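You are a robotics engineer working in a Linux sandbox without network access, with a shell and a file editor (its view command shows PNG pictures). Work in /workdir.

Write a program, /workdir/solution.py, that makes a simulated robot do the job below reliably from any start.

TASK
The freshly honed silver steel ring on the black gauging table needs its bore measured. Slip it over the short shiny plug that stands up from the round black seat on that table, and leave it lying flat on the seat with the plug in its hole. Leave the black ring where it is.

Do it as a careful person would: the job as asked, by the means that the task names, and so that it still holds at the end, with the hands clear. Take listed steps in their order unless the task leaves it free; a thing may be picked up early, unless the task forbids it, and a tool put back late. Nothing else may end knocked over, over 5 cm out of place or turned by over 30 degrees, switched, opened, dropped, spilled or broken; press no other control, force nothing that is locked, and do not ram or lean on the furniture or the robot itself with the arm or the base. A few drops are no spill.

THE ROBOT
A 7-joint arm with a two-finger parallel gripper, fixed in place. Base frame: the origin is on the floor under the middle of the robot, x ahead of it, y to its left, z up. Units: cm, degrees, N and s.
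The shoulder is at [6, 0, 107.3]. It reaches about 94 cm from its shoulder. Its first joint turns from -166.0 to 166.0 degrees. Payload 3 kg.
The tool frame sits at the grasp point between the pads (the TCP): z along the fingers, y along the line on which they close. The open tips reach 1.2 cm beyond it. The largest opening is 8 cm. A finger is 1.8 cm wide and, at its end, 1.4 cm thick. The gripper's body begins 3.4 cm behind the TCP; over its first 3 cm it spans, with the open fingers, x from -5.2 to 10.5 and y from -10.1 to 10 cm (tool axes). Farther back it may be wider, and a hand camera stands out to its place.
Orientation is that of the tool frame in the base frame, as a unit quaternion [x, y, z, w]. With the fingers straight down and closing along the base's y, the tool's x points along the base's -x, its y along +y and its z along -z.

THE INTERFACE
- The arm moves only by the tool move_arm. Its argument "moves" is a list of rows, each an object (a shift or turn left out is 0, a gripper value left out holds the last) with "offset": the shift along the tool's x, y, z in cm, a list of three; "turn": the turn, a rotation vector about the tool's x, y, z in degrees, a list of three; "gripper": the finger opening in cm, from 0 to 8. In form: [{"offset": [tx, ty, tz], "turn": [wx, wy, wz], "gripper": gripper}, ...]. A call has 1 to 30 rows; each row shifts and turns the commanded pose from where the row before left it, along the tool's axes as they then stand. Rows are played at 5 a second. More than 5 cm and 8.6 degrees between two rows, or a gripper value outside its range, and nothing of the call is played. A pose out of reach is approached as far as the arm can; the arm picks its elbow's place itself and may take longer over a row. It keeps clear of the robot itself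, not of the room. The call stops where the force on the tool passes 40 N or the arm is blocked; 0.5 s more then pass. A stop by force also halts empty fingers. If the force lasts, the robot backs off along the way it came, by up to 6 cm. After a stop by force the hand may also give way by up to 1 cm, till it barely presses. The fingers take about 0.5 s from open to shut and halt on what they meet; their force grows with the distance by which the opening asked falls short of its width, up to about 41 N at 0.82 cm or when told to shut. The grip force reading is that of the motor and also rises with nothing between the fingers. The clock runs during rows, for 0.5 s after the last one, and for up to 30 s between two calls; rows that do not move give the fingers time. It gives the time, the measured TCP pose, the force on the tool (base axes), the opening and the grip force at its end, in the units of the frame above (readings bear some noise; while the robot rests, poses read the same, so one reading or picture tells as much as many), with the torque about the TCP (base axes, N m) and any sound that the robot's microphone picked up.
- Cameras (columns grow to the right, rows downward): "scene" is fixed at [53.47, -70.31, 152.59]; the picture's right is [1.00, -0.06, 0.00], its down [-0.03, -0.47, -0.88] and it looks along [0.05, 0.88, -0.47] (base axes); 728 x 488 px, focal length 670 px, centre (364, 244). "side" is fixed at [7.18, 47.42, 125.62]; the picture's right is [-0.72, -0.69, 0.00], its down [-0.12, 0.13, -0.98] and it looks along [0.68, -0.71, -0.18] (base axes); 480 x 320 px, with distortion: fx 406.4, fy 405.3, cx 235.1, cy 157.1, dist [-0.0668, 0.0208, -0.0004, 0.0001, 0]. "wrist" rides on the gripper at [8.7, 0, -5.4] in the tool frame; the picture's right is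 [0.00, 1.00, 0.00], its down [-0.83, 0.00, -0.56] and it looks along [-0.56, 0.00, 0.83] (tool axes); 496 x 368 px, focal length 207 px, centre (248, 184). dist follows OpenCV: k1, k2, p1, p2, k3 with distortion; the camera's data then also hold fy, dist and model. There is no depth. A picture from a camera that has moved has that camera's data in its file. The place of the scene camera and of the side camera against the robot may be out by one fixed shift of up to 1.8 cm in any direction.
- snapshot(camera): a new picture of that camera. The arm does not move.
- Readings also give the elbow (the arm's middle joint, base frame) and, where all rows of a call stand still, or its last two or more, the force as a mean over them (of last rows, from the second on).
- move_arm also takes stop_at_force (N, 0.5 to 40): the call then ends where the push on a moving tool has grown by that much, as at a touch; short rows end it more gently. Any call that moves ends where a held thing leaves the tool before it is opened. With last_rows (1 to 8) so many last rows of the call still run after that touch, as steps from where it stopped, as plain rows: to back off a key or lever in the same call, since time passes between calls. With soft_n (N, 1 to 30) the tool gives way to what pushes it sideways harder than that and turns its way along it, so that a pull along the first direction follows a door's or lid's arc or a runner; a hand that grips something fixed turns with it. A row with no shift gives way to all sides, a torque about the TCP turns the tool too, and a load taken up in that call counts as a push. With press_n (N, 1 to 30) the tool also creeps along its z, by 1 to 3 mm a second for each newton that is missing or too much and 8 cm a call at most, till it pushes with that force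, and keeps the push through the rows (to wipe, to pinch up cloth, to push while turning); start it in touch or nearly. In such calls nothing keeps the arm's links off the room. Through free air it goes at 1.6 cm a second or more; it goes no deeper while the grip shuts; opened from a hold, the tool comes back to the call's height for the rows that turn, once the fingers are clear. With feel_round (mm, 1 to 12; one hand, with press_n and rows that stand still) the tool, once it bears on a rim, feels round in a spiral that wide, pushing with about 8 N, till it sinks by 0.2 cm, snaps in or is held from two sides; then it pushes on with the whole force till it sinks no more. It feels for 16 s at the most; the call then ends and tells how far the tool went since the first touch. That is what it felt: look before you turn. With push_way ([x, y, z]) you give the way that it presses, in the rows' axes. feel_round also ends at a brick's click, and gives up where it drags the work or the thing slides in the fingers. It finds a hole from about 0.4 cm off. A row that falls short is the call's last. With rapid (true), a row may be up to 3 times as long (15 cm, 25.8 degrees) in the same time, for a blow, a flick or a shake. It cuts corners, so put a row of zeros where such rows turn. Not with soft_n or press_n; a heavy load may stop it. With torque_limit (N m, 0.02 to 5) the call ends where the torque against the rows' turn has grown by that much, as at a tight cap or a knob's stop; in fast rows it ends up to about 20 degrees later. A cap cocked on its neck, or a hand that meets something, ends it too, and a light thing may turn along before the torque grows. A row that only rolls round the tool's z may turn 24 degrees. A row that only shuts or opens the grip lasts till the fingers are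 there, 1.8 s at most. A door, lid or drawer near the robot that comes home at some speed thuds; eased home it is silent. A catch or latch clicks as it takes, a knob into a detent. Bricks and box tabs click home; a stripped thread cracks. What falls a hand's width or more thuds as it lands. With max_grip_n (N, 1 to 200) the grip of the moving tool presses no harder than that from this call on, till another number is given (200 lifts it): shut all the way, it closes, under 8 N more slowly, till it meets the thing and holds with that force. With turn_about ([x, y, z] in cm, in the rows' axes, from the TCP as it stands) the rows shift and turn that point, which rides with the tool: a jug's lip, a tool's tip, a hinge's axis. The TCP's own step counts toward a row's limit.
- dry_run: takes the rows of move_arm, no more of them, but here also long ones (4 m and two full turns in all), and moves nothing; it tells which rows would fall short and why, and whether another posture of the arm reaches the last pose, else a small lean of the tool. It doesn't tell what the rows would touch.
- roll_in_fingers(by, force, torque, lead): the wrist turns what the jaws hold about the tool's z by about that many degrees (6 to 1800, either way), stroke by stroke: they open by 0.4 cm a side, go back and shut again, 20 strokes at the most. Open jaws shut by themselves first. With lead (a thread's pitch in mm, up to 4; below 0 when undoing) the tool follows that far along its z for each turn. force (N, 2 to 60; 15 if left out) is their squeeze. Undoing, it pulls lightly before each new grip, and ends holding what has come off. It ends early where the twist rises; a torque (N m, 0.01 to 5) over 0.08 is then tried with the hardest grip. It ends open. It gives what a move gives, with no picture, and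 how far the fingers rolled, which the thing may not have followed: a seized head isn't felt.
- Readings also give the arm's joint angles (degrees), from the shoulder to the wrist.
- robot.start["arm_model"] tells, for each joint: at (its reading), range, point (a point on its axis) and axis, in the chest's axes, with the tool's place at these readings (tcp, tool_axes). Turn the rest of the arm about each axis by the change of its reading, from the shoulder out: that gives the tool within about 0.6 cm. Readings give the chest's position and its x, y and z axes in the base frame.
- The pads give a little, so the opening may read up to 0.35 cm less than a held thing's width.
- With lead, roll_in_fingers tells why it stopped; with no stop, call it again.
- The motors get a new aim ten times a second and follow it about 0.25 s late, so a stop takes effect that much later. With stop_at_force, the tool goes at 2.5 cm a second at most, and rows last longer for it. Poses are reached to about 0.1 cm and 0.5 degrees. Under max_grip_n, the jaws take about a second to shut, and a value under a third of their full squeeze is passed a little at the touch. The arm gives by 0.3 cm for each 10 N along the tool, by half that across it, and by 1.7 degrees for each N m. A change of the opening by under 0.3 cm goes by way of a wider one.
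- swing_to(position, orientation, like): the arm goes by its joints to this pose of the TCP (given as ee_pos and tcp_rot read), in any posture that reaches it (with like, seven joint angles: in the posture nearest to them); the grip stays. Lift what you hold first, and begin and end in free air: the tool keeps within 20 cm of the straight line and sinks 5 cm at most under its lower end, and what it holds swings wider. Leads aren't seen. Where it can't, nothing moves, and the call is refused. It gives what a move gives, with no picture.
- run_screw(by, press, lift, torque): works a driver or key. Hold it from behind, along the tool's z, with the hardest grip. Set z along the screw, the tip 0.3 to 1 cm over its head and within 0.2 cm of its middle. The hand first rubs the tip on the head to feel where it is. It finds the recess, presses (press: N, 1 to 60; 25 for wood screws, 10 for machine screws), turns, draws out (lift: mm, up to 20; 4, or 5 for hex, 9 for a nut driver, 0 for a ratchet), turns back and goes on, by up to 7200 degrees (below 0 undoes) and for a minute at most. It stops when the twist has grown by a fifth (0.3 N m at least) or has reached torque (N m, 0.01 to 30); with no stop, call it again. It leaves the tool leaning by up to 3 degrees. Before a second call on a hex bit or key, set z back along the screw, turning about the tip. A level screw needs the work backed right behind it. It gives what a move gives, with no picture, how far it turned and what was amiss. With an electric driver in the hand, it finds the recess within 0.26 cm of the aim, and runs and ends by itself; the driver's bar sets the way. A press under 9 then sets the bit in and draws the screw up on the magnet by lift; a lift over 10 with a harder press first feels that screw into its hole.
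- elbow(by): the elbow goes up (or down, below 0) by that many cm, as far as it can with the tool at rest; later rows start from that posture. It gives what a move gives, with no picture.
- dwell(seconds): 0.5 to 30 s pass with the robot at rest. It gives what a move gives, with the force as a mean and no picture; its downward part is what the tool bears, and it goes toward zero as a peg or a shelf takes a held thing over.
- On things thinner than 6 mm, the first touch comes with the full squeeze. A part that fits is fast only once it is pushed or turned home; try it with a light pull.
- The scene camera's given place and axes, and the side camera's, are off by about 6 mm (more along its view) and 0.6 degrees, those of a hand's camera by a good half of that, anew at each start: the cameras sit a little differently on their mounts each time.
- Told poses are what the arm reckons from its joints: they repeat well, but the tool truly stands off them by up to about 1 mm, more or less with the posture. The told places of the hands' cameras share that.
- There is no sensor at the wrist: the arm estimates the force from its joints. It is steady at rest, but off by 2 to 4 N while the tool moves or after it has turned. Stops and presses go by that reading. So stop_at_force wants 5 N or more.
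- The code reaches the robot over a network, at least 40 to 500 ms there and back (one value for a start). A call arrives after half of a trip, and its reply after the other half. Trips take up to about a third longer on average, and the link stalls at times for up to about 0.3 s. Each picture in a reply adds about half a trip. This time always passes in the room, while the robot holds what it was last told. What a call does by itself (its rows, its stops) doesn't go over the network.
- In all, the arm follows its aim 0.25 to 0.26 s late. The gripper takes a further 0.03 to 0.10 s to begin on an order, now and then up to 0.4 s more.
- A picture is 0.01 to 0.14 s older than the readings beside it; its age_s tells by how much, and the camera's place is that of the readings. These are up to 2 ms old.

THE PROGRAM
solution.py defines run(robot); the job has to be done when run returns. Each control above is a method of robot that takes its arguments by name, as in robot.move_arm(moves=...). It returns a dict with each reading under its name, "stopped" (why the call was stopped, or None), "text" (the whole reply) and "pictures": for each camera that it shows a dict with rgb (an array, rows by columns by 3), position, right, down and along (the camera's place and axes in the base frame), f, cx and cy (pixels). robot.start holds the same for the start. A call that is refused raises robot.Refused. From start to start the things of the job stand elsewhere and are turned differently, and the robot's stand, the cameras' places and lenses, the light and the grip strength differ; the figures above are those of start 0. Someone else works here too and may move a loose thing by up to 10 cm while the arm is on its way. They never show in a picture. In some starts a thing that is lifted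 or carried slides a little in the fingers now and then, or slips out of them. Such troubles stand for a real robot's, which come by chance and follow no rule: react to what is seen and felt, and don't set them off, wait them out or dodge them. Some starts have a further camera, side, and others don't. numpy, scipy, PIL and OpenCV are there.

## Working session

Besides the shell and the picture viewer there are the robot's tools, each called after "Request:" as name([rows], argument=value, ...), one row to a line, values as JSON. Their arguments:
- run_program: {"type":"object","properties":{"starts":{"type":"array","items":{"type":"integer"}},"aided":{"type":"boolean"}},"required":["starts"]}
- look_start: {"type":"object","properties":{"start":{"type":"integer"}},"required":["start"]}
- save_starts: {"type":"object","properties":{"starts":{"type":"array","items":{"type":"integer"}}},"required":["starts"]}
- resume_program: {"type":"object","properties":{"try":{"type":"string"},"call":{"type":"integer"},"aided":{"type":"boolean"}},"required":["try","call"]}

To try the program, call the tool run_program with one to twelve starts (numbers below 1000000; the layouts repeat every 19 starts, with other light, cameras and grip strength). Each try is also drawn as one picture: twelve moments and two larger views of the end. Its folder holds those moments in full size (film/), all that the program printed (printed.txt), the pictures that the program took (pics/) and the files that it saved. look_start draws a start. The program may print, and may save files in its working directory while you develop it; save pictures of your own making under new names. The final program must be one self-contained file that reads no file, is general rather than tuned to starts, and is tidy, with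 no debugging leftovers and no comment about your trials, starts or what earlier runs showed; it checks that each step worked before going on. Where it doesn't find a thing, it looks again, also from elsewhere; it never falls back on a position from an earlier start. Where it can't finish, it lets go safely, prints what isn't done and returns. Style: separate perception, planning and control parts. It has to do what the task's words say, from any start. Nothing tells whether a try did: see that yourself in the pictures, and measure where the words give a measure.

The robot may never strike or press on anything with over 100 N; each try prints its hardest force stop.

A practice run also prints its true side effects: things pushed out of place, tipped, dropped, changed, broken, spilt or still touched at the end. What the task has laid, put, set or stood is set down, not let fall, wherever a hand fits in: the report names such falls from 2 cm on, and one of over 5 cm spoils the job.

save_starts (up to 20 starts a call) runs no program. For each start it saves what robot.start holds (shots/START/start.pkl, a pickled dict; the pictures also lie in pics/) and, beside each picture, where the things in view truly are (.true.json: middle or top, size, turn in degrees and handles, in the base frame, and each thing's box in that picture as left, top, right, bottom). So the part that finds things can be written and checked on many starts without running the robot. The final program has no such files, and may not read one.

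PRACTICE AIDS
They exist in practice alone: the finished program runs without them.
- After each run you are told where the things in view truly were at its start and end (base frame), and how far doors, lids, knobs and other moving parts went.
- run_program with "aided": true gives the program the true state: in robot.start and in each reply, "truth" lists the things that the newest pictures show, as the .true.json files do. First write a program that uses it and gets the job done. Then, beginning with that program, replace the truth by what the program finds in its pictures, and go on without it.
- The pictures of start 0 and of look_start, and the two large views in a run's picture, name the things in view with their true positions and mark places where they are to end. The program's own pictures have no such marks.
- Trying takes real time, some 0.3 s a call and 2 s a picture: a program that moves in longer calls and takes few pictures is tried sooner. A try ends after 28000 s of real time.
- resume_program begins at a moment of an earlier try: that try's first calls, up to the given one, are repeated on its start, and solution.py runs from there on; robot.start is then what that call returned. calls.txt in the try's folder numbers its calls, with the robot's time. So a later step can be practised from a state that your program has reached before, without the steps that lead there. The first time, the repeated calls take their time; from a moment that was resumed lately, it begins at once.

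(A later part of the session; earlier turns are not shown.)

```bash
cd /workdir; ls; ls runs | tail -20; wc -l parts/*; cat build.sh; cat parts/p0_head.py parts/p2_planning.py
```

```text
__pycache__
build.sh
dev
parts
pics
runs
shots
solution.py
start0
003_start3
004_start1
005_start1
006_start1
007_start1
008_start21
008_start24
008_start25
008_start26
008_start27
008_start28
008_start29
008_start30
008_start31
008_start32
008_start33
008_start34
009_start38
009_start40
009_start52
   48 parts/dbg_aided.py
   36 parts/dbg_ins.py
   23 parts/dbg_trace.py
  126 parts/p0_head.py
  383 parts/p1_perception.py
  222 parts/p2_planning.py
   54 parts/p3_control.py
  268 parts/p4_task.py
 1160 total
#!/bin/sh
cd /workdir/parts; cat p0_head.py p1_perception.py p2_planning.py p3_control.py p4_task.py "$@" > ../solution.py; python3 -m py_compile ../solution.py
"""Slip the honed silver ring over the plug of the air gauge and leave it on the seat.

Lengths are in cm, angles in degrees. The station frame has its origin on the
table top under the plug, u into the table, v to the left along its front edge.
"""
from dataclasses import dataclass, replace

import cv2
import numpy as np
from scipy.ndimage import map_coordinates, maximum_filter
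from scipy.optimize import least_squares
from scipy.spatial.transform import Rotation

# ----------------------------------------------------------------------------
# Dimensions of the parts and of the gauging station
# ----------------------------------------------------------------------------

UP = np.array([0.0, 0.0, 1.0])
TABLE_HEIGHT = 95.5     # nominal; only seeds the search, the hand camera measures it
RING_RADIUS, BORE_RADIUS, RING_HEIGHT = 3.0, 1.4, 2.2
SEAT_RADIUS, SEAT_FLOOR, SEAT_RIM = 5.0, 2.0, 2.6
PLUG_RADIUS, PLUG_TOP = 1.38, 4.7
GREEN_BUTTON = np.array([-0.8, -15.0, 4.9])
YELLOW_SENSOR = np.array([-3.2, 20.3, 18.3])
TABLE_FRONT = -8.3

# Fixed parts of the station as boxes: u, v and z ranges.
FIXTURES = np.array([
    [6.0, 60, 0.5, 18, 19.3, 24],       # overhanging plate
    [9.5, 60, -23, 6, 0, 7.5],          # lower step
    [16, 60, -19, 5, 0, 16],            # upper step
    [8.8, 13, 12, 25.5, 0, 7.7],        # valve block
    [12, 60, 11, 60, 0, 20],            # machine body
    [-5.0, 3.2, -27, -11, 0, 3.8],      # button box
    [-2.3, 0.7, -24.5, -13.5, 0, 5.3],  # buttons
    [-4.8, -1.5, 18.8, 22, 15.8, 21],   # sensor
    [-4.5, -1.5, 20, 33, 17, 25],       # its arm and cable
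    [-4.6, -1.6, 30.5, 33.6, 0, 21.5],  # post
    [-6.0, 0.0, 29, 35, 0, 0.6],        # its foot
    [5.4, 18, -10.2, -8.8, 0, 13],      # hoses at the back
    [6.0, 13, 26.5, 28.3, 0, 12],
])
# The hose that feeds the seat, as a line of points.
HOSE = np.array([[-0.7, 5.2, 1.5], [-0.7, 6.5, 1.7], [-0.5, 8.0, 1.9], [-0.1, 9.5, 2.2], [0.7, 11.0, 2.7],
                 [1.8, 12.3, 3.1], [2.9, 13.4, 3.3], [4.0, 14.0, 2.3], [4.4, 14.1, 0.8]])


class Unfinished(Exception):
    """The job cannot be carried on; the message says why."""


def unit(vector):
    return vector / np.linalg.norm(vector, axis=-1, keepdims=True)


def turn_about(axis, degrees):
    return Rotation.from_rotvec(np.asarray(axis, float) * degrees, degrees=True).as_matrix()


def angle_between(a, b):
    return float(np.degrees(np.arccos(np.clip(unit(a) @ unit(b), -1, 1))))


def turn_onto(a, b):
    """The shortest rotation that takes direction a to direction b."""
    return turn_about(unit(np.cross(a, b) + 1e-12), angle_between(a, b))


def bearing(vector):
    return float(np.degrees(np.arctan2(vector[1], vector[0])))


@dataclass(frozen=True, eq=False)
class Pose:
    """A frame: its origin and its axes (columns), in the frame above it."""
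    origin: np.ndarray
    axes: np.ndarray

    def outward(self, points):
        return np.asarray(points, float) @ self.axes.T + self.origin

    def inward(self, points):
        return (np.asarray(points, float) - self.origin) @ self.axes

    def shifted(self, shift):
        return Pose(self.origin + shift, self.axes)

    def turn_to(self, other):
        """Rotation vector, about the own axes, that leads to the other frame's axes."""
        return Rotation.from_matrix(self.axes.T @ other.axes).as_rotvec(degrees=True)

    def towards(self, other, share):
        return Pose(self.origin + share * (other.origin - self.origin),
                    self.axes @ turn_about(self.turn_to(other), share))


@dataclass(frozen=True, eq=False)
class Part:
    """A round part: its reference point (a ring's middle, the seat's foot) and its axis."""
    centre: np.ndarray
    axis: np.ndarray

    @property
    def tilt(self):
        return angle_between(self.axis, UP)

    @property
    def mouth(self):
        """The middle of a ring's underside."""
        return self.centre - RING_HEIGHT / 2 * self.axis

    def inside(self, frame):
        return Part(frame.inward(self.centre), self.axis @ frame.axes)

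    def outside(self, frame):
        return Part(frame.outward(self.centre), frame.axes @ self.axis)


def circle(part, radius, height, angles, towards=(1.0, 0.0, 0.0)):
    """Points and tangents of a circle round a part's axis; angle 0 lies on the side of `towards`."""
    second = unit(np.cross(part.axis, towards) + 1e-9)
    first = np.cross(second, part.axis)
    cos, sin = np.cos(np.radians(angles))[:, None], np.sin(np.radians(angles))[:, None]
    return part.centre + height * part.axis + radius * (cos * first + sin * second), cos * second - sin * first


# ----------------------------------------------------------------------------
# Planning
# ----------------------------------------------------------------------------

SHOULDER = np.array([6.0, 0.0, 107.3])
WRIST_REACH = 70.3          # shoulder to wrist, with the elbow still bent
FINGERS_DOWN = np.diag([-1.0, 1.0, -1.0])
OPEN = 8.0
PAD_DEPTH = 0.6             # from the TCP to the middle of the pads' contact
TIP_GAP = 0.8               # finger tips above the ring's underside, to clear the seat's rim
CARRY_GAP = 1.3             # ring's underside above the plug while it is carried
APPROACH = 2.2              # the straight last stretch down to a grasp
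GOOD_ROOM = 1.8
USUAL_HEADING = -20         # of the hand in the station frame: about straight out from the robot


def tool_axes(heading, lean):
    """Fingers down, then tipped by `lean` to point along `heading`."""
    return turn_about(UP, heading) @ turn_about([0, -1, 0], lean) @ FINGERS_DOWN


def wrist_frame(pose):
    """Centre of the wrist, its axis and the way to the elbow, for the elbow-up posture."""
    outwards = unit((pose.origin - SHOULDER) * [1, 1, 0])
    elbow = SHOULDER + 22 * outwards + 24 * UP
    along = pose.axes[:, 2]
    on_axis = pose.origin - 20.7 * along
    back = elbow - on_axis
    back = unit(back - (back @ along) * along)
    centre = on_axis + 8.8 * back
    return centre, np.cross(along, back), unit(elbow - centre)


def reach_left(pose):
    return WRIST_REACH - np.linalg.norm(wrist_frame(pose)[0] - SHOULDER)


def finger_spheres(opening):
    """The fingers as spheres in the tool frame: x, y, z, radius."""
    spheres = [(x, opening / 2 + y, z, 0.3) for x in (-0.6, 0.0, 0.6)
               for y, z in ((0.3, 0.9), (1.1, 0.9), (0.3, 0.0), (1.1, 0.0), (1.2, -1.0), (1.8, -2.0), (2.3, -3.0))]
    return np.array(spheres + [(x, -y, z, r) for x, y, z, r in spheres])


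HAND_SPHERES = np.array(
    [(0, y, -5.5, 2.1) for y in np.arange(-8, 8.1, 1.6)]            # palm
    + [(0, y, -7.2, 2.9) for y in np.arange(-7.4, 7.5, 1.85)]
    + [(0, y, -11.2, 1.5) for y in (4.5, 5.8, 7.1, 8.4)]            # cable plug
    + [(-3.6, y, z, 1.7) for y in (-1.5, 1.5) for z in (-5.5, -8)]  # box on the palm
    + [(8.7, 0, -5.4, 2.3), (6.3, 0, -8, 1.2), (4.2, 0, -10.5, 1.2)]  # camera and bracket
    + [(0, 0, z, 4.7) for z in (-12.5, -15.5, -18.5, -21.5, -25)]   # last joint
    + [(0, -6.5, -13, 3.2)])


def body_spheres(pose):
    """Hand, wrist and forearm as spheres in the base frame."""
    centre, left, to_elbow = wrist_frame(pose)
    arm = [(centre, 5.5), (centre + 4 * left, 5.2), (centre + 8 * left, 5.2),
           (centre + 7.5 * left + 7 * to_elbow, 4.5), (centre + 5 * left + 14 * to_elbow, 4.5),
           (centre + 22 * to_elbow, 6.0)]
    points = np.vstack([pose.outward(HAND_SPHERES[:, :3]), [point for point, _ in arm]])
    return points, np.r_[HAND_SPHERES[:, 3], [radius for _, radius in arm]]


def box_distance(points, boxes):
    low, high = boxes[:, 0::2], boxes[:, 1::2]
    beyond = np.maximum(low - points[:, None], points[:, None] - high)
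    return (np.linalg.norm(np.maximum(beyond, 0), axis=2) + np.minimum(beyond.max(2), 0)).min(1)


def held_spheres(held):
    """The lower edge of a held ring as spheres in the tool frame."""
    points, _ = circle(held, RING_RADIUS - 0.2, 0.2 - RING_HEIGHT / 2, np.arange(0, 360, 20))
    return np.c_[points, np.full(len(points), 0.2)]


def path_length(path):
    return sum(np.linalg.norm(b.origin - a.origin) + 0.5 for a, b in zip(path, path[1:]))


def poses_along(path):
    """Poses at most 1 cm and 5 degrees apart along straight lines through the waypoints."""
    poses = [path[0]]
    for a, b in zip(path, path[1:]):
        steps = 1 + int(max(np.linalg.norm(b.origin - a.origin), np.linalg.norm(a.turn_to(b)) / 5))
        poses += [a.towards(b, k / steps) for k in range(1, steps + 1)]
    return poses


class Planner:
    """Chooses poses and routes that keep the arm off the station and the rings."""

    def __init__(self, station, rings=()):
        self.station = station
        self.rings = list(rings)
        self.heading = bearing(station.axes[:, 0])

    def pose(self, place, heading, lean):
        """Tool pose from a place and a heading in the station frame."""
        return Pose(self.station.outward(place), tool_axes(self.heading + heading, lean))

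    def _distance(self, points):
        local = self.station.inward(points)
        distances = [box_distance(local, FIXTURES),
                     cylinder_distance(local, UP * SEAT_RIM / 2, UP, SEAT_RADIUS, SEAT_RIM),
                     cylinder_distance(local, UP * PLUG_TOP / 2, UP, PLUG_RADIUS, PLUG_TOP)]
        distances += [cylinder_distance(points, ring.centre, ring.axis, RING_RADIUS, RING_HEIGHT)
                      for ring in self.rings]
        return np.min(distances, axis=0)

    def _hose_distance(self, points):
        return np.linalg.norm(self.station.inward(points)[:, None] - HOSE, axis=2).min(1) - 0.35

    def finger_clearance(self, poses, held=None):
        """Room round the fingers and what they hold, for each pose. The hose yields, so it counts for less."""
        spheres = finger_spheres(OPEN) if held is None else np.vstack([finger_spheres(2 * RING_RADIUS),
                                                                       held_spheres(held)])
        points = np.vstack([pose.outward(spheres[:, :3]) for pose in poses])
        radii = np.tile(spheres[:, 3], len(poses))
        clearance = np.minimum(self._distance(points) - radii, 0.45 + 0.5 * (self._hose_distance(points) - radii))
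        return clearance.reshape(len(poses), -1).min(1)

    def body_clearance(self, poses):
        points, radii = (np.concatenate(part) for part in zip(*map(body_spheres, poses)))
        table = box_distance(self.station.inward(points), np.array([[TABLE_FRONT, 60, -31, 62, -90, 0]]))
        clearance = np.min([self._distance(points), self._hose_distance(points), table], axis=0) - radii
        return clearance.reshape(len(poses), -1).min(1)

    def room(self, poses, held=None):
        """Clearance for each pose. The fingers' place is known best, so they need half as much."""
        return np.minimum(2 * self.finger_clearance(poses, held), self.body_clearance(poses))

    def route(self, start, goal, held=None):
        """Waypoints of a short and roomy way to the goal, or None. A held ring stays over the table."""
        if held is None:
            leaving = arriving = [(0, 0, 3), (0, 0, 7), (0, -5, 0), (0, -5, 3), (0, -10, 4), (-7, 0, 0), (-7, 0, 3),
                                  (-7, -5, 2), (-14, 0, 2), (-22, 0, 2)]
        else:
            rise = (goal.origin - start.origin)[2]
            leaving = [(0, 0, rise), (0, 0, rise / 2), (0, -3, rise / 2), (0, -3, rise), (0, -6, 1), (0, -10, 1)]
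            arriving = [(0, 0, 1), (-1, 4, 0)]
        firsts = [[]] + [[start.shifted(self.station.axes @ shift)] for shift in leaving]
        lasts = [[]] + [[goal.shifted(self.station.axes @ shift)] for shift in arriving]
        paths = sorted(([start] + first + last + [goal] for first in firsts for last in lasts), key=path_length)
        best, least_cost, least_room = None, np.inf, 0
        for path in paths:
            if path_length(path) >= least_cost:
                break
            room = self.room(poses_along(path), held)
            cost = path_length(path) + 10 * np.sum(np.maximum(GOOD_ROOM - room, 0) ** 2)
            if cost < least_cost:
                best, least_cost, least_room = path, cost, room.min()
        if least_room < min(0.2, self.room([start, goal], held).min() - 0.2):
            return None
        return best[1:]

    def viewpoint(self, place, heading, lean):
        """The asked pose, drawn back from the table until it is clear and within reach."""
        pose = self.pose(place, heading, lean)
        for _ in range(30):
            if reach_left(pose) > 0 and self.room([pose])[0] > GOOD_ROOM:
                break
            pose = pose.shifted(-self.station.axes[:, 0])
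        return pose

    @staticmethod
    def grasp_pose(ring, axes):
        """Tool pose that pinches the ring's upper part across its middle."""
        slant = np.radians(angle_between(axes[:, 2], -ring.axis))
        tips = 1.2 * np.cos(slant) + 0.9 * np.sin(slant)
        height = TIP_GAP + tips - PAD_DEPTH * np.cos(slant) - RING_HEIGHT / 2
        return Pose(ring.centre + height * ring.axis - PAD_DEPTH * axes[:, 2], axes)

    def over_plug(self, held, axes, gap):
        """Tool pose that brings the held ring's underside `gap` above the top of the plug."""
        return Pose(self.station.outward(UP * (PLUG_TOP + gap + RING_HEIGHT / 2)) - axes @ held.centre, axes)

    def placing(self, held, near):
        """Tool axes that hold the ring level over the plug, turned for room and reach; and that room."""
        level = turn_onto(near @ held.axis, UP) @ near
        rated = []
        for turn in np.arange(-70, 71, 10):
            axes = turn_about(UP, turn) @ level
            high, low = (self.over_plug(held, axes, gap) for gap in (CARRY_GAP, SEAT_FLOOR - PLUG_TOP))
            room = min(*self.body_clearance([high, low]), 1 + reach_left(high))
            rated.append((min(room, GOOD_ROOM) - abs(turn) / 100, room, axes))
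        _, room, axes = max(rated, key=lambda entry: entry[0])
        return axes, room

    def grasp(self, ring, failed=()):
        """The best grasp of the ring that also lets it be put on the plug, unlike those that have failed."""
        level_ring = Part(self.station.origin, UP)
        rated = []
        for lean in (5, 10, 15, 20, 25):
            sample = self.grasp_pose(level_ring, tool_axes(self.heading + USUAL_HEADING, lean))
            _, placing = self.placing(level_ring.inside(sample), sample.axes)
            for heading in np.arange(-80, 61, 5):
                pose = self.grasp_pose(ring, turn_onto(UP, ring.axis) @ tool_axes(self.heading + heading, lean))
                above = pose.shifted(ring.axis * APPROACH)
                room = min(*self.room([pose, pose.towards(above, 0.5), above]), 1 + reach_left(above), placing)
                merit = min(room, GOOD_ROOM) - abs(heading - USUAL_HEADING) / 100 - abs(lean - 15) / 20
                merit -= sum(np.linalg.norm(pose.origin - other.origin) < 1.5
                             and np.linalg.norm(pose.turn_to(other)) < 14 for other in failed)
                if room > 0:
                    rated.append((merit, pose))
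        return max(rated, key=lambda entry: entry[0], default=(0, None))[1]


def levelled(pose, held):
    """The tool pose turned about the held ring's mouth so that the ring lies level."""
    axes = turn_onto(pose.axes @ held.axis, UP) @ pose.axes
    return Pose(pose.outward(held.mouth) - axes @ held.mouth, axes)


def lookouts(start):
    """Ways round the robot, at the hand's distance and height, to poses that look outwards."""
    offset = start.origin - SHOULDER
    last = bearing(offset)
    for heading in sorted((-50, 0, 50), key=lambda heading: abs(heading - last)):
        yield [Pose(SHOULDER + turn_about(UP, between - bearing(offset)) @ offset, tool_axes(between, 10))
               for between in np.linspace(last, heading, 6)[1:]]
        last = heading
```

```bash
cd /workdir; cat parts/p3_control.py parts/p4_task.py parts/dbg_trace.py
```

```text
# ----------------------------------------------------------------------------
# Control
# ----------------------------------------------------------------------------

class Arm:
    """Guarded moves of the tool, the gripper and the latest readings."""

    def __init__(self, robot):
        self.robot = robot
        self.reading = robot.start

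    @property
    def pose(self):
        return Pose(np.array(self.reading["ee_pos"], float), Rotation.from_quat(self.reading["tcp_rot"]).as_matrix())

    @property
    def opening(self):
        return self.reading["opening"]

    def play(self, rows, **options):
        """Returns whether the rows ran to their end."""
        self.reading = self.robot.move_arm(moves=rows, **options)
        return not self.reading["stopped"]

    def move(self, waypoints, touch=12):
        """Go through the waypoints in straight lines, stopping at a touch. Returns whether the tool got there."""
        rows, here = [], self.pose
        for goal in waypoints:
            turn = here.turn_to(goal)
            count = 1 + int(max(np.linalg.norm(goal.origin - here.origin) / 3, np.linalg.norm(turn) / 6))
            for k in range(count):
                offset = (goal.origin - here.origin) @ here.towards(goal, k / count).axes / count
                rows.append({"offset": offset.tolist(), "turn": (turn / count).tolist()})
            here = goal
        rows.append({})
        if not all(self.play(rows[first:first + 30], stop_at_force=touch) for first in range(0, len(rows), 30)):
            return False
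        return np.linalg.norm(self.pose.origin - here.origin) < 1 and np.linalg.norm(self.pose.turn_to(here)) < 4

    def shift(self, shift, touch=12):
        return self.move([self.pose.shifted(shift)], touch)

    def grip(self, opening):
        self.play([{"gripper": opening}, {}, {}])

    def twist(self, about, rise=0.0, press=None):
        """Turn to and fro round the vertical through a point of the tool frame, rising or pressing down."""
        up = UP @ self.pose.axes
        turns = 3 * np.array([1, 1, -1, -1, -1, -1, 1, 1] * 3)
        rows = [{"turn": (turn * up).tolist(), "offset": (rise / len(turns) * up).tolist()} for turn in turns]
        options = {"press_n": press, "push_way": (-up).tolist()} if press else {"stop_at_force": 30}
        return self.play(rows, turn_about=about.tolist(), **options)


# ----------------------------------------------------------------------------
# The job
# ----------------------------------------------------------------------------

# Places of the tool in the station frame, with its heading and lean.
FAR_VIEW = ((-22, -2, 18), -20, 10)
NEAR_VIEW = ((-6, 3, 12), -15, 5)
SURVEY_VIEWS = (FAR_VIEW, ((-7, 3, 12), -50, 15), ((-13, 3, 10), -10, 35), ((-6, 2, 11), 35, 15), NEAR_VIEW)
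SEARCH_VIEWS = (NEAR_VIEW, ((-6, 2, 11), 35, 15), ((-7, 3, 12), -50, 15), ((-10, 10, 10), -20, 10), FAR_VIEW)
ATTEMPTS = 6


class Setback(Exception):
    """A step did not work; the message says which. The job goes on from a new look at the ring."""


class Job:
    """Finds the ring, picks it up and works it over the plug, checking each step."""

    def __init__(self, robot):
        self.robot = robot
        self.arm = Arm(robot)
        self.mount = np.zeros(6)    # of the hand camera, against its told place
        self.station = None
        self.silver = self.black = None
        self.held = None            # the ring in the tool frame, while it is gripped
        self.picked_from = None
        self.failed_grasps = []

    def look(self):
        picture = self.robot.snapshot(camera="wrist")["pictures"]["wrist"]
        return View.of(picture, self.arm.pose, self.arm.opening).remounted(self.mount)

    def planner(self, *rings):
        return Planner(self.station, [ring for ring in (self.black, *rings) if ring is not None])

    def travel(self, goal):
        """Take a clear route to the goal; after a touch, draw back a little the way the hand came."""
        start = self.arm.pose
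        route = self.planner(None if self.held else self.silver).route(start, goal, self.held)
        if route is None:
            raise Setback("there is no clear way for the hand")
        if not self.arm.move(route):
            passed = poses_along([start, *route])
            index = np.argmin([np.linalg.norm(pose.origin - self.arm.pose.origin) for pose in passed])
            self.arm.move([passed[max(index - 3, 0)]])
            raise Setback("the hand was stopped on its way")

    def look_from(self, viewpoints):
        """Pictures from those of the viewpoints that the hand can get to."""
        for viewpoint in viewpoints:
            try:
                self.travel(self.planner().viewpoint(*viewpoint))
            except Setback:
                continue
            yield self.look()

    # Finding the station and the rings

    def overviews(self):
        """Pictures that may show the station: the fixed cameras' first, then the hand's from several places."""
        fixed = [camera for camera in ("scene", "side") if camera in self.robot.start["pictures"]]
        for camera in fixed:
            yield View.of(self.robot.start["pictures"][camera])
        start = self.arm.pose
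        for way in lookouts(start):
            self.arm.move(way)
            yield self.look()
            for camera in fixed:
                yield View.of(self.robot.snapshot(camera=camera)["pictures"][camera])

    def survey(self):
        """Find the station, then measure it and the hand camera's mount from several sides."""
        for overview in self.overviews():
            self.station = find_station(overview)
            if self.station is None:
                continue
            start, views, sightings = self.arm.pose, [], []
            for view in self.look_from(SURVEY_VIEWS):
                seat = find_seat(view, self.station)
                if seat is not None:
                    views.append(view)
                    sightings.append(seat)
                    self.station = Pose(seat.centre, self.station.axes)
            if len(views) >= 3:
                self.mount, self.station = calibrate(views, sightings, self.station)
                self.silver, self.black = flat_rings([view.remounted(self.mount) for view in views], self.station)
                return
            self.arm.move([self.planner().viewpoint(*FAR_VIEW), start])
        self.station = None
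        raise Unfinished("the seat with its plug was not found")

    def find_ring(self):
        """Look for the silver ring from one place after another: on the plug, on the table or leaning."""
        views = []
        for view in self.look_from(SEARCH_VIEWS):
            views.append(view)
            silver, black = flat_rings([view], self.station)
            self.black = black or self.black
            self.silver = ring_on_plug([view], self.station) or silver
            if self.silver is None and len(views) > 1:
                self.silver = tipped_ring(views, self.station, self.black)
            if self.silver is not None:
                return
        raise Unfinished("the silver ring is nowhere to be seen")

    # Handling the ring

    def see_held(self):
        """Check that the ring is still gripped and measure it anew; returns the picture and the ring."""
        for _ in range(3):
            if abs(self.arm.opening - 2 * RING_RADIUS) > 0.45:
                self.held = None
                raise Setback("the ring is not in the fingers")
            view = self.look()
            held = ring_in_hand(view, self.held, self.station)
            if held is not None:
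                self.held = held
                return view, held.outside(view.tool)
            self.arm.play([{}])
        raise Setback("the ring cannot be made out between the fingers")

    def approach(self):
        """Bring the open hand over the ring, following it if it is moved; returns the grasp."""
        for _ in range(4):
            grasp = self.planner().grasp(self.silver, self.failed_grasps)
            if grasp is None:
                raise Setback("there is no room for the fingers round the ring")
            self.failed_grasps.append(grasp)
            self.travel(grasp.shifted(APPROACH * self.silver.axis))
            self.failed_grasps.pop()
            view = self.look()
            ring, expected = ring_near(view, self.silver, self.station), self.silver
            if ring is None:
                raise Setback("the ring is no longer where it was")
            self.silver = ring
            if np.linalg.norm(ring.centre - expected.centre) < 0.3:
                return Planner.grasp_pose(ring, turn_onto(expected.axis, ring.axis) @ grasp.axes)
        raise Setback("the ring does not keep its place")

    def pick_up(self):
        grasp = self.approach()
        if not self.arm.move([grasp], touch=9):
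            self.failed_grasps.append(grasp)
            raise Setback("the fingers met something beside the ring")
        self.arm.grip(0)
        self.held = self.silver.inside(self.arm.pose)
        _, ring = self.see_held()
        if is_on_plug(ring, self.station):
            self.pull_off()
        else:
            self.picked_from = self.arm.pose
            self.arm.shift(APPROACH * UP, touch=15)
        self.see_held()

    def carry(self):
        """Bring the ring level over the plug, starting again where it slides in the fingers and touches."""
        for _ in range(3):
            axes, _ = self.planner().placing(self.held, self.arm.pose.axes)
            try:
                self.travel(self.planner().over_plug(self.held, axes, CARRY_GAP))
                return
            except Setback:
                self.see_held()
        raise Setback("the ring could not be brought over the plug")

    def line_up(self):
        """Lower the ring onto the plug's taper, with both measured in the same picture at each step."""
        for gap in (0.7, 0.25, -0.2):
            view, ring = self.see_held()
            self.station = station_again(view, self.station, ring)
            self.arm.move([self.planner().over_plug(self.held, levelled(view.tool, self.held).axes, gap)], touch=7)

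    def work_down(self):
        """Ease the ring past the taper, then twist it down to the seat. Returns whether it got there.

        The fit is close and the ring swings between the pads, so it is levelled before each step: it would wedge.
        """
        lowest, stalls = np.inf, 0
        while stalls < 3:
            view, ring = self.see_held()
            if is_seated(ring, self.station):
                return True
            depth = PLUG_TOP - self.station.inward(ring.mouth)[2]
            stalls = stalls + 1 if -depth > lowest - 0.06 else 0
            lowest = min(lowest, -depth)
            if ring.tilt > 2:
                self.arm.move([levelled(view.tool, self.held)], touch=10)
            elif depth < 0.75 and not stalls:
                self.arm.move([levelled(view.tool, self.held).shifted(-0.17 * UP)], touch=7)
            else:
                self.arm.twist(self.held.centre, press=6)
        return False

    def pull_off(self):
        """Twist the gripped ring up until it is clear of the plug."""
        for _ in range(3):
            _, ring = self.see_held()
            rise = PLUG_TOP + 0.7 - self.station.inward(ring.mouth)[2]
            if rise < 0.4:
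                return
            self.arm.twist(self.held.centre, rise=rise)
        raise Setback("the ring sticks on the plug")

    def slip_over(self):
        for _ in range(3):
            self.line_up()
            if self.work_down():
                return
            self.pull_off()
        raise Setback("the ring does not go down over the plug")

    def set_down(self):
        """Put a ring that hangs in the fingers back where it was picked up, or else on what lies below."""
        if self.picked_from is not None:
            route = self.planner().route(self.arm.pose, self.picked_from.shifted(APPROACH * UP), self.held)
            self.arm.move(route or [self.arm.pose])
        height = self.station.inward(self.arm.pose.outward(self.held.mouth))[2]
        self.arm.shift(-(height + 0.2) * UP, touch=7)

    def let_go(self):
        """Open the hand, once the ring rests on something, and lift it clear."""
        if self.held is not None and self.arm.opening > RING_HEIGHT:
            if not is_on_plug(self.held.outside(self.arm.pose), self.station):
                self.set_down()
            self.silver = self.held.outside(self.arm.pose)
        self.held = None
        self.arm.grip(OPEN)
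        height = self.station.inward(self.arm.pose.origin)[2]
        if height < PLUG_TOP + 3:
            self.arm.shift(min(4, PLUG_TOP + 4 - height) * UP)

    def withdraw(self):
        if self.station is not None:
            self.let_go()
            route = self.planner(self.silver).route(self.arm.pose, self.planner().viewpoint(*FAR_VIEW))
            self.arm.move(route or [self.arm.pose])

    def complete(self):
        self.survey()
        if self.silver is None:
            self.find_ring()
        trouble = "the ring does not lie flat on the seat"
        for _ in range(ATTEMPTS):
            try:
                self.pick_up()
                self.carry()
                self.slip_over()
            except Setback as setback:
                trouble = str(setback)
                print(f"Trying again: {trouble}.")
            self.let_go()
            self.find_ring()
            if is_seated(self.silver, self.station):
                return
        raise Unfinished(trouble)


def run(robot):
    job = Job(robot)
    try:
        job.complete()
        print("Done: the silver ring lies flat on the seat with the plug in its bore.")
    except (Unfinished, robot.Refused) as reason:
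        print(f"Not done: the silver ring is not on the seat, because {reason}.")
    job.withdraw()


import functools, time as _t
np.set_printoptions(precision=2, suppress=True)
_J = []
def _fmt(p):
    st = _J[0].station
    return None if p is None else f"{st.inward(p.centre)} tilt {p.tilt:.1f}"
def _wrap(cls, name, after):
    f = getattr(cls, name)
    @functools.wraps(f)
    def g(self, *a, **k):
        r = f(self, *a, **k); after(self, r, a, k); return r
    setattr(cls, name, g)
_wrap(Job, '__init__', lambda s, r, a, k: _J.append(s))
def _play(s, r, a, k):
    d = s.reading
    if not r or 'turn_about' in k: print('   play', d['time'], list(k), (d['stopped'] or '')[:90], 'F', d['ft_force'], 'open', d['opening'])
_wrap(Arm, 'play', _play)
_wrap(Job, 'survey', lambda s, r, a, k: print('survey', s.arm.reading['time'], s.mount, s.station.origin, round(bearing(s.station.axes[:, 0]), 1), 'silver', _fmt(s.silver), 'black', _fmt(s.black)))
_wrap(Job, 'find_ring', lambda s, r, a, k: print('find', s.arm.reading['time'], 'silver', _fmt(s.silver), 'black', _fmt(s.black)))
_wrap(Job, 'approach', lambda s, r, a, k: print('grasp', _fmt(s.silver), 'heading', round(bearing(-r.axes[:, 0]) - s.planner().heading), 'lean', round(angle_between(r.axes[:, 2], -UP)), 'room', s.planner().room([r])))
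_wrap(Job, 'see_held', lambda s, r, a, k: print('  held', s.arm.reading['time'], 'mouth', s.station.inward(r[1].mouth), f'tilt {r[1].tilt:.1f}', 'in tool', s.held.centre, 'Fz', s.arm.reading['ft_force'][2]))
```

```bash
cd /workdir; cat parts/p1_perception.py
```

```text
# ----------------------------------------------------------------------------
# Perception
# ----------------------------------------------------------------------------

@dataclass(frozen=True)
class Shape:
    """A body of revolution, by its edges and by the cylinders (radius, bottom, top) that it fills.

    An edge is (radius, height, width and drop of its chamfer); a negative radius stands for the rim of a hole.
    """
    edges: tuple
    solids: tuple
    top_edges: int      # so many of the first edges are seen all round from above


RING = Shape(edges=((2.92, 1.1, 0.09, 0.09), (-1.48, 1.09, 0.09, 0.09), (3.02, -1.01, 0, 0)),
             solids=((3.0, -1.0, 1.0),), top_edges=2)
SEAT = Shape(edges=((1.1, 4.71, 0, 0), (-3.31, 2.59, 0.15, 0.2), (4.27, 2.59, 0.12, 0.12), (4.83, 1.97, 0.15, 0.15),
                    (4.34, 1.95, 0, 0), (4.97, 0.1, 0, 0)),
             solids=((4.97, 0.1, 1.8), (4.34, 2.0, 2.45), (1.38, 2.0, 4.3), (1.1, 4.3, 4.7)), top_edges=4)
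MOUNT_SPREAD = np.array([0.3, 0.3, 0.3, 0.35, 0.35, 0.35])     # of the hand camera: shift and turn


@dataclass(frozen=True, eq=False)
class View:
    """A picture with its camera; for the hand camera also the tool's pose and opening."""
    camera: Pose
    focal: np.ndarray
    centre: np.ndarray
    distortion: tuple
    rgb: np.ndarray
    gradient: np.ndarray
    grain: float
    tool: Pose = None
    opening: float = 0.0

    @staticmethod
    def of(picture, tool=None, opening=0.0):
        rgb = np.asarray(picture["rgb"], np.float32)[..., :3]
        grey = cv2.GaussianBlur(np.log(rgb.mean(2) + 15), (0, 0), 0.7)
        gradient = np.array(np.gradient(grey)[::-1])
        axes = np.column_stack([picture["right"], picture["down"], picture["along"]])
        return View(Pose(np.array(picture["position"], float), Rotation.from_matrix(axes).as_matrix()),
                    np.array([picture["f"], picture.get("fy", picture["f"])]),
                    np.array([picture["cx"], picture["cy"]]) - 0.5, tuple(picture.get("dist", ())), rgb, gradient,
                    0.01 + 1.5 * float(np.median(np.hypot(*gradient))), tool, opening)

    def remounted(self, mount):
        """The same view with the camera shifted and turned along its own axes."""
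        return replace(self, camera=Pose(self.camera.outward(mount[:3]), self.camera.axes @ turn_about(mount[3:], 1)))

    def project(self, points):
        local = self.camera.inward(points)
        flat = local[..., :2] / np.maximum(local[..., 2:], 0.1)
        if self.distortion:
            k1, k2, _, _, k3 = self.distortion
            square = np.minimum((flat ** 2).sum(-1, keepdims=True), 1)
            flat = flat * (1 + square * (k1 + square * (k2 + square * k3)))
        return self.centre + self.focal * flat

    def normals(self, points, tangents):
        """Pixels of points on an edge, and the edge's normals there."""
        pixels = self.project(points)
        along = unit(self.project(points + 0.01 * tangents) - pixels + 1e-12)
        return pixels, along[..., ::-1] * [1, -1]

    def sample(self, image, pixels, order=1):
        return map_coordinates(image, [pixels[..., 1], pixels[..., 0]], order=order)

    def shows(self, points):
        """Which points lie in the picture and not behind the gripper."""
        pixels = self.project(points)
        shown = ((pixels > 2) & (pixels < np.array(self.rgb.shape[1::-1]) - 3)).all(-1)
        if self.tool is not None:
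            eye, local = self.tool.inward(self.camera.origin), self.tool.inward(points)
            for face in (0.9, -0.9):
                share = (eye[0] - face) / np.maximum(eye[0] - local[..., 0], 1e-6)
                y, z = (eye[k] + share * (local[..., k] - eye[k]) for k in (1, 2))
                shown &= (share > 1) | ~(((np.abs(y) > self.opening / 2) & (z < 1.4)) | (z < -3))
        return shown

    def edge_evidence(self, points, tangents, blur=0.0):
        """For each point, from -1 to 1, how clearly an edge runs along its tangent."""
        across, down = self.gradient
        fields = np.array([across ** 2 - down ** 2, 2 * across * down]) / (across ** 2 + down ** 2 + self.grain ** 2)
        if blur:
            fields = [cv2.GaussianBlur(field, (0, 0), blur) for field in fields]
        pixels, normal = self.normals(points, tangents)
        x, y = normal[..., 0], normal[..., 1]
        return self.sample(fields[0], pixels) * (x * x - y * y) + self.sample(fields[1], pixels) * 2 * x * y

    def nearest_edges(self, points, tangents, chamfers, window):
        """The clearest edge near each point: its pixel, its normal and a weight. A chamfer in view has two edges."""
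        pixels, normal = self.normals(points, tangents)
        facing = (np.cross(chamfers, tangents) * (self.camera.origin - points)).sum(1) > 0
        width = ((self.project(points + chamfers) - pixels) * normal).sum(1) * facing
        steps = np.linspace(-2.5 * window, 2.5 * window, 61)
        slopes = []
        for start in (pixels, pixels + width[:, None] * normal):
            line = start[:, None] + steps[:, None] * normal[:, None]
            slopes.append(sum(self.sample(self.gradient[k], line) * normal[:, k:k + 1] for k in (0, 1)))
        overlap = np.exp(-width[:, None] ** 2 / 8)
        strength = np.sqrt(np.add(*slopes) ** 2 / (1 + overlap) + np.subtract(*slopes) ** 2 / (1.1 - overlap))
        best = np.argmax(strength * np.exp(-0.5 * (steps / (1.5 * window)) ** 2), axis=1)
        peak = strength[np.arange(len(best)), best]
        return pixels + steps[best, None] * normal, normal, peak / (peak + self.grain)

def cylinder_distance(points, centre, axis, radius, height):
    offset = points - centre
    axial = offset @ axis
    beyond = np.stack([np.linalg.norm(offset - axial[..., None] * axis, axis=-1) - radius,
                       np.abs(axial) - height / 2], -1)
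    return np.linalg.norm(np.maximum(beyond, 0), axis=-1) + np.minimum(beyond.max(-1), 0)


def outline(shape, part, edges=None, spacing=0.35):
    """Points, tangents and chamfers all round the (first) edges of a part."""
    pieces = []
    for radius, height, width, drop in shape.edges[:edges]:
        angles = np.linspace(0, 360, int(11 * np.sqrt(abs(radius)) / spacing), endpoint=False)
        points, tangents = circle(part, radius, height, angles)
        pieces.append((points, tangents, width * np.cross(tangents, part.axis) - drop * part.axis))
    return np.concatenate(pieces, axis=1)


def in_sight(view, points, bodies):
    """Which points the view shows, with none of the bodies (shape, part) in the way."""
    rays = points[:, None] + unit(view.camera.origin - points)[:, None] * np.geomspace(0.25, 9, 16)[:, None]
    seen = view.shows(points)
    for shape, part in bodies:
        for radius, bottom, top in shape.solids:
            middle = part.centre + part.axis * (bottom + top) / 2
            seen &= cylinder_distance(rays, middle, part.axis, radius, top - bottom).min(1) > -0.02
    return seen


def nudged(part, change):
    """The part shifted by the first three numbers and tipped by the last two."""
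    _, sides = circle(part, 1, 0, np.array([0, 90]))
    return Part(part.centre + change[:3], unit(part.axis + np.radians(change[3:]) @ sides))


def fit_edges(views, bodies, spreads, windows, mount_spread=np.zeros(6), others=()):
    """Move the bodies (shape, part), and with a mount spread the camera too, until their edges lie on the pictures'.

    The spreads say how far each body may shift and tip. Returns the parts and the change of the mount.
    """
    spread = np.concatenate([mount_spread, *spreads])
    free = np.flatnonzero(spread)

    def unpack(scaled):
        change = np.zeros(len(spread))
        change[free] = scaled * spread[free]
        return [nudged(part, change[6 + 5 * k:11 + 5 * k]) for k, (_, part) in enumerate(bodies)], change[:6]

    def misfit(scaled, matches):
        parts, mount = unpack(scaled)
        points = [outline(shape, part)[0] for (shape, _), part in zip(bodies, parts)]
        points = np.vstack(points)
        gaps = [((view.remounted(mount).project(points[seen]) - pixels) * normals).sum(1) * weights
                for view, seen, pixels, normals, weights in matches]
        return np.concatenate(gaps + [scaled])

    scaled = np.zeros(len(free))
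    for window in windows:
        parts, mount = unpack(scaled)
        placed = [(shape, part) for (shape, _), part in zip(bodies, parts)]
        edges = np.concatenate([outline(*body) for body in placed], axis=1)
        matches = []
        for view in views:
            seen = in_sight(view.remounted(mount), edges[0], [*placed, *others])
            matches.append((view, seen, *view.remounted(mount).nearest_edges(*edges[:, seen], window)))
        scaled = least_squares(misfit, scaled, args=(matches,), loss="cauchy", f_scale=0.4 * window, max_nfev=6).x
    return unpack(scaled)


def openness(view, top, axis):
    """1 for a face seen from above, falling to 0 edge-on, where any straight line would pass for its rim."""
    return np.clip(unit(view.camera.origin - top) @ axis / 0.14, 0, 1)


def support(views, shape, part, others=()):
    """How well the pictures bear a part out, up to 1; less if they show little of it."""
    points, tangents, _ = outline(shape, part)
    evidence = []
    for view in views:
        seen = in_sight(view, points, [(shape, part), *others])
        evidence.append(view.edge_evidence(points[seen], tangents[seen], blur=0.6)
                        * openness(view, part.centre + shape.edges[0][1] * part.axis, part.axis))
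    evidence = np.concatenate(evidence)
    return evidence.sum() / max(len(evidence), 0.5 * len(points) * len(views))


def search(view, shape, centres, step, axis=UP, count=5):
    """The places in a grid (rows, columns, 3) where the top of the shape fits the picture best."""
    points, tangents, _ = outline(shape, Part(np.zeros(3), axis), shape.top_edges, spacing=0.7)
    shown = view.shows(centres + points.mean(0))
    if not shown.any():
        return []
    scale = view.focal[0] / np.median(np.linalg.norm(centres[shown] - view.camera.origin, axis=1))
    scores = np.zeros(shown.shape)
    scores[shown] = view.edge_evidence(centres[shown][:, None] + points, tangents, blur=0.35 * step * scale).mean(1)
    scores *= openness(view, centres + points.mean(0), axis)
    peaks = np.argwhere((scores > 0) & (scores == maximum_filter(scores, int(2 / step))))
    ranked = sorted(((scores[row, column], row, column) for row, column in peaks), reverse=True)
    return [(score, Part(centres[row, column], axis)) for score, row, column in ranked[:count]]


def grid(frame, first, second, height, step):
    """Points of a level grid in a frame, from the ranges of its first two axes."""
    u, v = np.meshgrid(np.arange(*first, step), np.arange(*second, step), indexing="ij")
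    return frame.outward(np.stack([u, v, np.full_like(u, height)], -1))


def best_fit(views, shape, guesses, spread, others=(), least=0.5):
    """Fit the shape from each guess; the best result if the pictures bear it out, else None."""
    fits = [fit_edges(views, [(shape, guess)], [spread], (4, 3, 2, 1.5, 1, 1), others=others)[0][0]
            for guess in guesses]
    rated = [(support(views, shape, part, others), part) for part in fits]
    score, part = max(rated, key=lambda entry: entry[0], default=(0, None))
    return part if score > least else None


def station_heading(view, seat):
    """The station's heading, from the table's front edge and two coloured parts; and how well they fit."""
    headings = bearing(seat.centre) + np.arange(-80, 81.0)
    turns = np.array([turn_about(UP, heading).T for heading in headings])
    front = seat.centre + np.array([(TABLE_FRONT, v, 0) for v in np.arange(-25, 30.0)]) @ turns
    scale = view.focal[0] / np.linalg.norm(seat.centre - view.camera.origin)
    evidence = view.edge_evidence(front, turns[:, None, 1], blur=0.2 * scale) * view.shows(front)
    scores = 0.3 * evidence.sum(1) / np.maximum(view.shows(front).sum(1), 25)
    red, green, blue = np.moveaxis(view.rgb / (view.rgb.max(2, keepdims=True) + 20), 2, 0)
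    for place, hue in ((GREEN_BUTTON, green - np.maximum(red, blue)), (YELLOW_SENSOR, np.minimum(red, green) - blue)):
        coloured = cv2.GaussianBlur(np.clip(4 * hue - 0.4, 0, 1), (0, 0), 0.7 * scale)
        points = seat.centre + place @ turns
        scores += 0.2 * view.sample(coloured, view.project(points)) * view.shows(points)
    return headings[np.argmax(scores)], scores.max()


def find_station(view):
    """The station's frame, to a few cm, from any picture that shows the seat; None if it does not."""
    centres = grid(Pose(np.zeros(3), np.eye(3)), (0, 105), (-100, 100), TABLE_HEIGHT, 0.4)
    best, best_score = None, 0.72
    for _, seat in search(view, SEAT, centres, 0.4, count=12):
        (seat,), _ = fit_edges([view], [(SEAT, seat)], [(1, 1, 0.1, 0, 0)], (2, 1.5, 1))
        heading, score = station_heading(view, seat)
        score += support([view], SEAT, seat)
        if score > best_score:
            best, best_score = Pose(seat.centre, turn_about(UP, heading)), score
    return best


def find_seat(view, station):
    """The seat in a picture of the hand camera, near where the station frame has it."""
    peaks = search(view, SEAT, grid(station, (-6, 6), (-6, 6), 0, 0.2), 0.2, count=3)
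    return best_fit([view], SEAT, [seat for _, seat in peaks], (1, 1, 0.3, 0, 0), least=0.33)


def rough_mount(views, sightings):
    """The hand camera's offset on its mount that makes sightings of the seat agree; and the seat."""
    def misfit(unknowns):
        gaps = [unknowns[:6] / MOUNT_SPREAD]
        for view, seat in zip(views, sightings):
            moved = view.remounted(unknowns[:6])
            for point in (0 * UP, SEAT_RIM * UP):
                gaps.append((moved.project(unknowns[6:] + point) - view.project(seat.centre + point)) / 1.5)
            gaps.append([(moved.camera.inward(unknowns[6:]) - view.camera.inward(seat.centre))[2] / 0.7])
        return np.concatenate(gaps)

    unknowns = least_squares(misfit, np.r_[np.zeros(6), sightings[-1].centre], loss="soft_l1").x
    return unknowns[:6], Part(unknowns[6:], UP)


def calibrate(views, sightings, station):
    """The hand camera's offset on its mount and the exact station frame, from views of the seat and the rings."""
    mount, seat = rough_mount(views, sightings)
    views = [view.remounted(mount) for view in views]
    rings = flat_rings(views, Pose(seat.centre, station.axes))
    bodies = [(SEAT, seat)] + [(RING, ring) for ring in rings if ring is not None]
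    parts, change = fit_edges(views, bodies, [(2, 2, 2, 0, 0)] * len(bodies), (4, 3, 3, 2, 2, 1.5, 1, 1), MOUNT_SPREAD)
    return mount + change, Pose(parts[0].centre, station.axes)


def seat_body(station):
    return SEAT, Part(station.origin, UP)


def is_silver(views, ring):
    """Whether a flat ring's face is much brighter than the black table round it, in the views that show it."""
    ratios = []
    for view in views:
        tones = []
        for radius, height in ((2.2, RING_HEIGHT / 2), (4.2, -RING_HEIGHT / 2)):
            points, _ = circle(ring, radius, height, np.arange(0, 360, 8))
            points = points[in_sight(view, points, [(RING, ring)])]
            tones.append(np.percentile(view.sample(view.rgb.mean(2), view.project(points)), 40) if len(points) else 0)
        if min(tones) > 0:
            ratios.append(tones[0] / tones[1])
    return bool(ratios) and np.median(ratios) > 1.6


def flat_rings(views, station):
    """The silver and the black ring lying on the table, each as last seen, or None."""
    centres = grid(station, (TABLE_FRONT - 1, 16), (-16, 36), RING_HEIGHT / 2, 0.2)
    others, found = [seat_body(station)], {}
    for view in reversed(views):
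        for _, guess in search(view, RING, centres, 0.2, count=3):
            ring = best_fit([view], RING, [guess], (0.5, 0.5, 0.02, 0, 0), others)
            if ring is not None and np.linalg.norm(ring.centre - station.origin) > SEAT_RADIUS + RING_RADIUS - 1:
                showing = [other for other in views if support([other], RING, ring, others) > 0.4]
                if all(np.linalg.norm(ring.centre - known.centre) > RING_RADIUS for known in found.values()):
                    found.setdefault(is_silver(showing, ring), ring)
        if len(found) == 2:
            break
    return found.get(True), found.get(False)


def ring_on_plug(views, station):
    """A ring that is over the plug, all the way down or not; else None."""
    heights = np.arange(SEAT_FLOOR, PLUG_TOP, 0.3) + RING_HEIGHT / 2
    guesses = [Part(station.outward(height * UP), UP) for height in heights]
    return best_fit(views, RING, guesses, (0.03, 0.03, 0.5, 4, 4), [seat_body(station)])


def tipped_ring(views, station, black):
    """A ring that leans on something; else None."""
    peaks = []
    for tilt in np.arange(12, 80, 13):
        resting = RING_RADIUS * np.sin(np.radians(tilt)) + RING_HEIGHT / 2 * np.cos(np.radians(tilt))
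        for way in np.linspace(0, 360, int(4 + 22 * np.sin(np.radians(tilt))), endpoint=False):
            axis = turn_about(UP, way) @ turn_about([0, 1, 0], tilt) @ UP
            for view in views[-2:]:
                if angle_between(axis, view.camera.origin - station.origin) < 80:
                    centres = grid(station, (TABLE_FRONT, 11), (-12, 22), resting + 1, 0.35)
                    peaks += [(*peak, view) for peak in search(view, RING, centres, 0.35, axis, count=2)]
    peaks = [peak for peak in peaks if black is None or np.linalg.norm(peak[1].centre - black.centre) > 4]
    guesses = []
    for _, guess, view in sorted(peaks, key=lambda peak: -peak[0])[:20]:
        ring = best_fit([view], RING, [guess], (1.5, 1.5, 1.5, 10, 10), [seat_body(station)])
        if ring is not None:
            ray = unit(ring.centre - view.camera.origin)
            guesses += [Part(ring.centre + depth * ray, ring.axis) for depth in (-0.6, 0, 0.6)]
    return best_fit(views, RING, guesses[:15], (1, 1, 1, 10, 10), [seat_body(station)])


def ring_near(view, ring, station):
    """The ring again, if it still lies about where it was; else None."""
    spread = (0.5, 0.5, 0.02, 0, 0) if ring.tilt == 0 else (0.2, 0.2, 0.2, 3, 3)
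    centres = grid(Pose(ring.centre, np.eye(3)), (-1.5, 1.5), (-1.5, 1.5), 0, 0.1)
    guesses = [guess for _, guess in search(view, RING, centres, 0.1, ring.axis, count=1)]
    return best_fit([view], RING, [ring, *guesses], spread, [seat_body(station)])


def ring_in_hand(view, held, station):
    """The ring in the tool frame, even if it has slid or swung between the pads since it was `held`; else None."""
    ring = held.outside(view.tool)
    between_pads = Pose(ring.centre, view.tool.axes[:, [2, 0, 1]])
    centres = grid(between_pads, (-0.8, 1.8), (-1, 1), 0, 0.08)
    peaks = [peak for swing in (0, -6, 6, -12, 12, -20, 20, -30, 30) for peak in
             search(view, RING, centres, 0.08, turn_about(view.tool.axes[:, 1], swing) @ ring.axis, count=1)]
    guesses = [guess for _, guess in sorted(peaks, key=lambda peak: -peak[0])[:2]]
    ring = best_fit([view], RING, [ring, *guesses], (0.5, 0.5, 0.5, 5, 5), [seat_body(station)], least=0.42)
    return ring and ring.inside(view.tool)


def station_again(view, station, ring):
    """The station frame measured again in a close picture, with the ring in the way of the seat."""
    seat = best_fit([view], SEAT, [Part(station.origin, UP)], (0.05, 0.05, 0.05, 0, 0), [(RING, ring)], least=0.4)
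    if seat is None or np.linalg.norm(seat.centre - station.origin) > 0.25:
        return station
    return Pose(seat.centre, station.axes)


def is_seated(ring, station):
    offset = station.inward(ring.centre) - (SEAT_FLOOR + RING_HEIGHT / 2) * UP
    return np.hypot(*offset[:2]) < 0.4 and abs(offset[2]) < 0.2 and ring.tilt < 3


def is_on_plug(ring, station):
    u, v, height = station.inward(ring.mouth)
    return np.hypot(u, v) < 0.6 and height < PLUG_TOP
```

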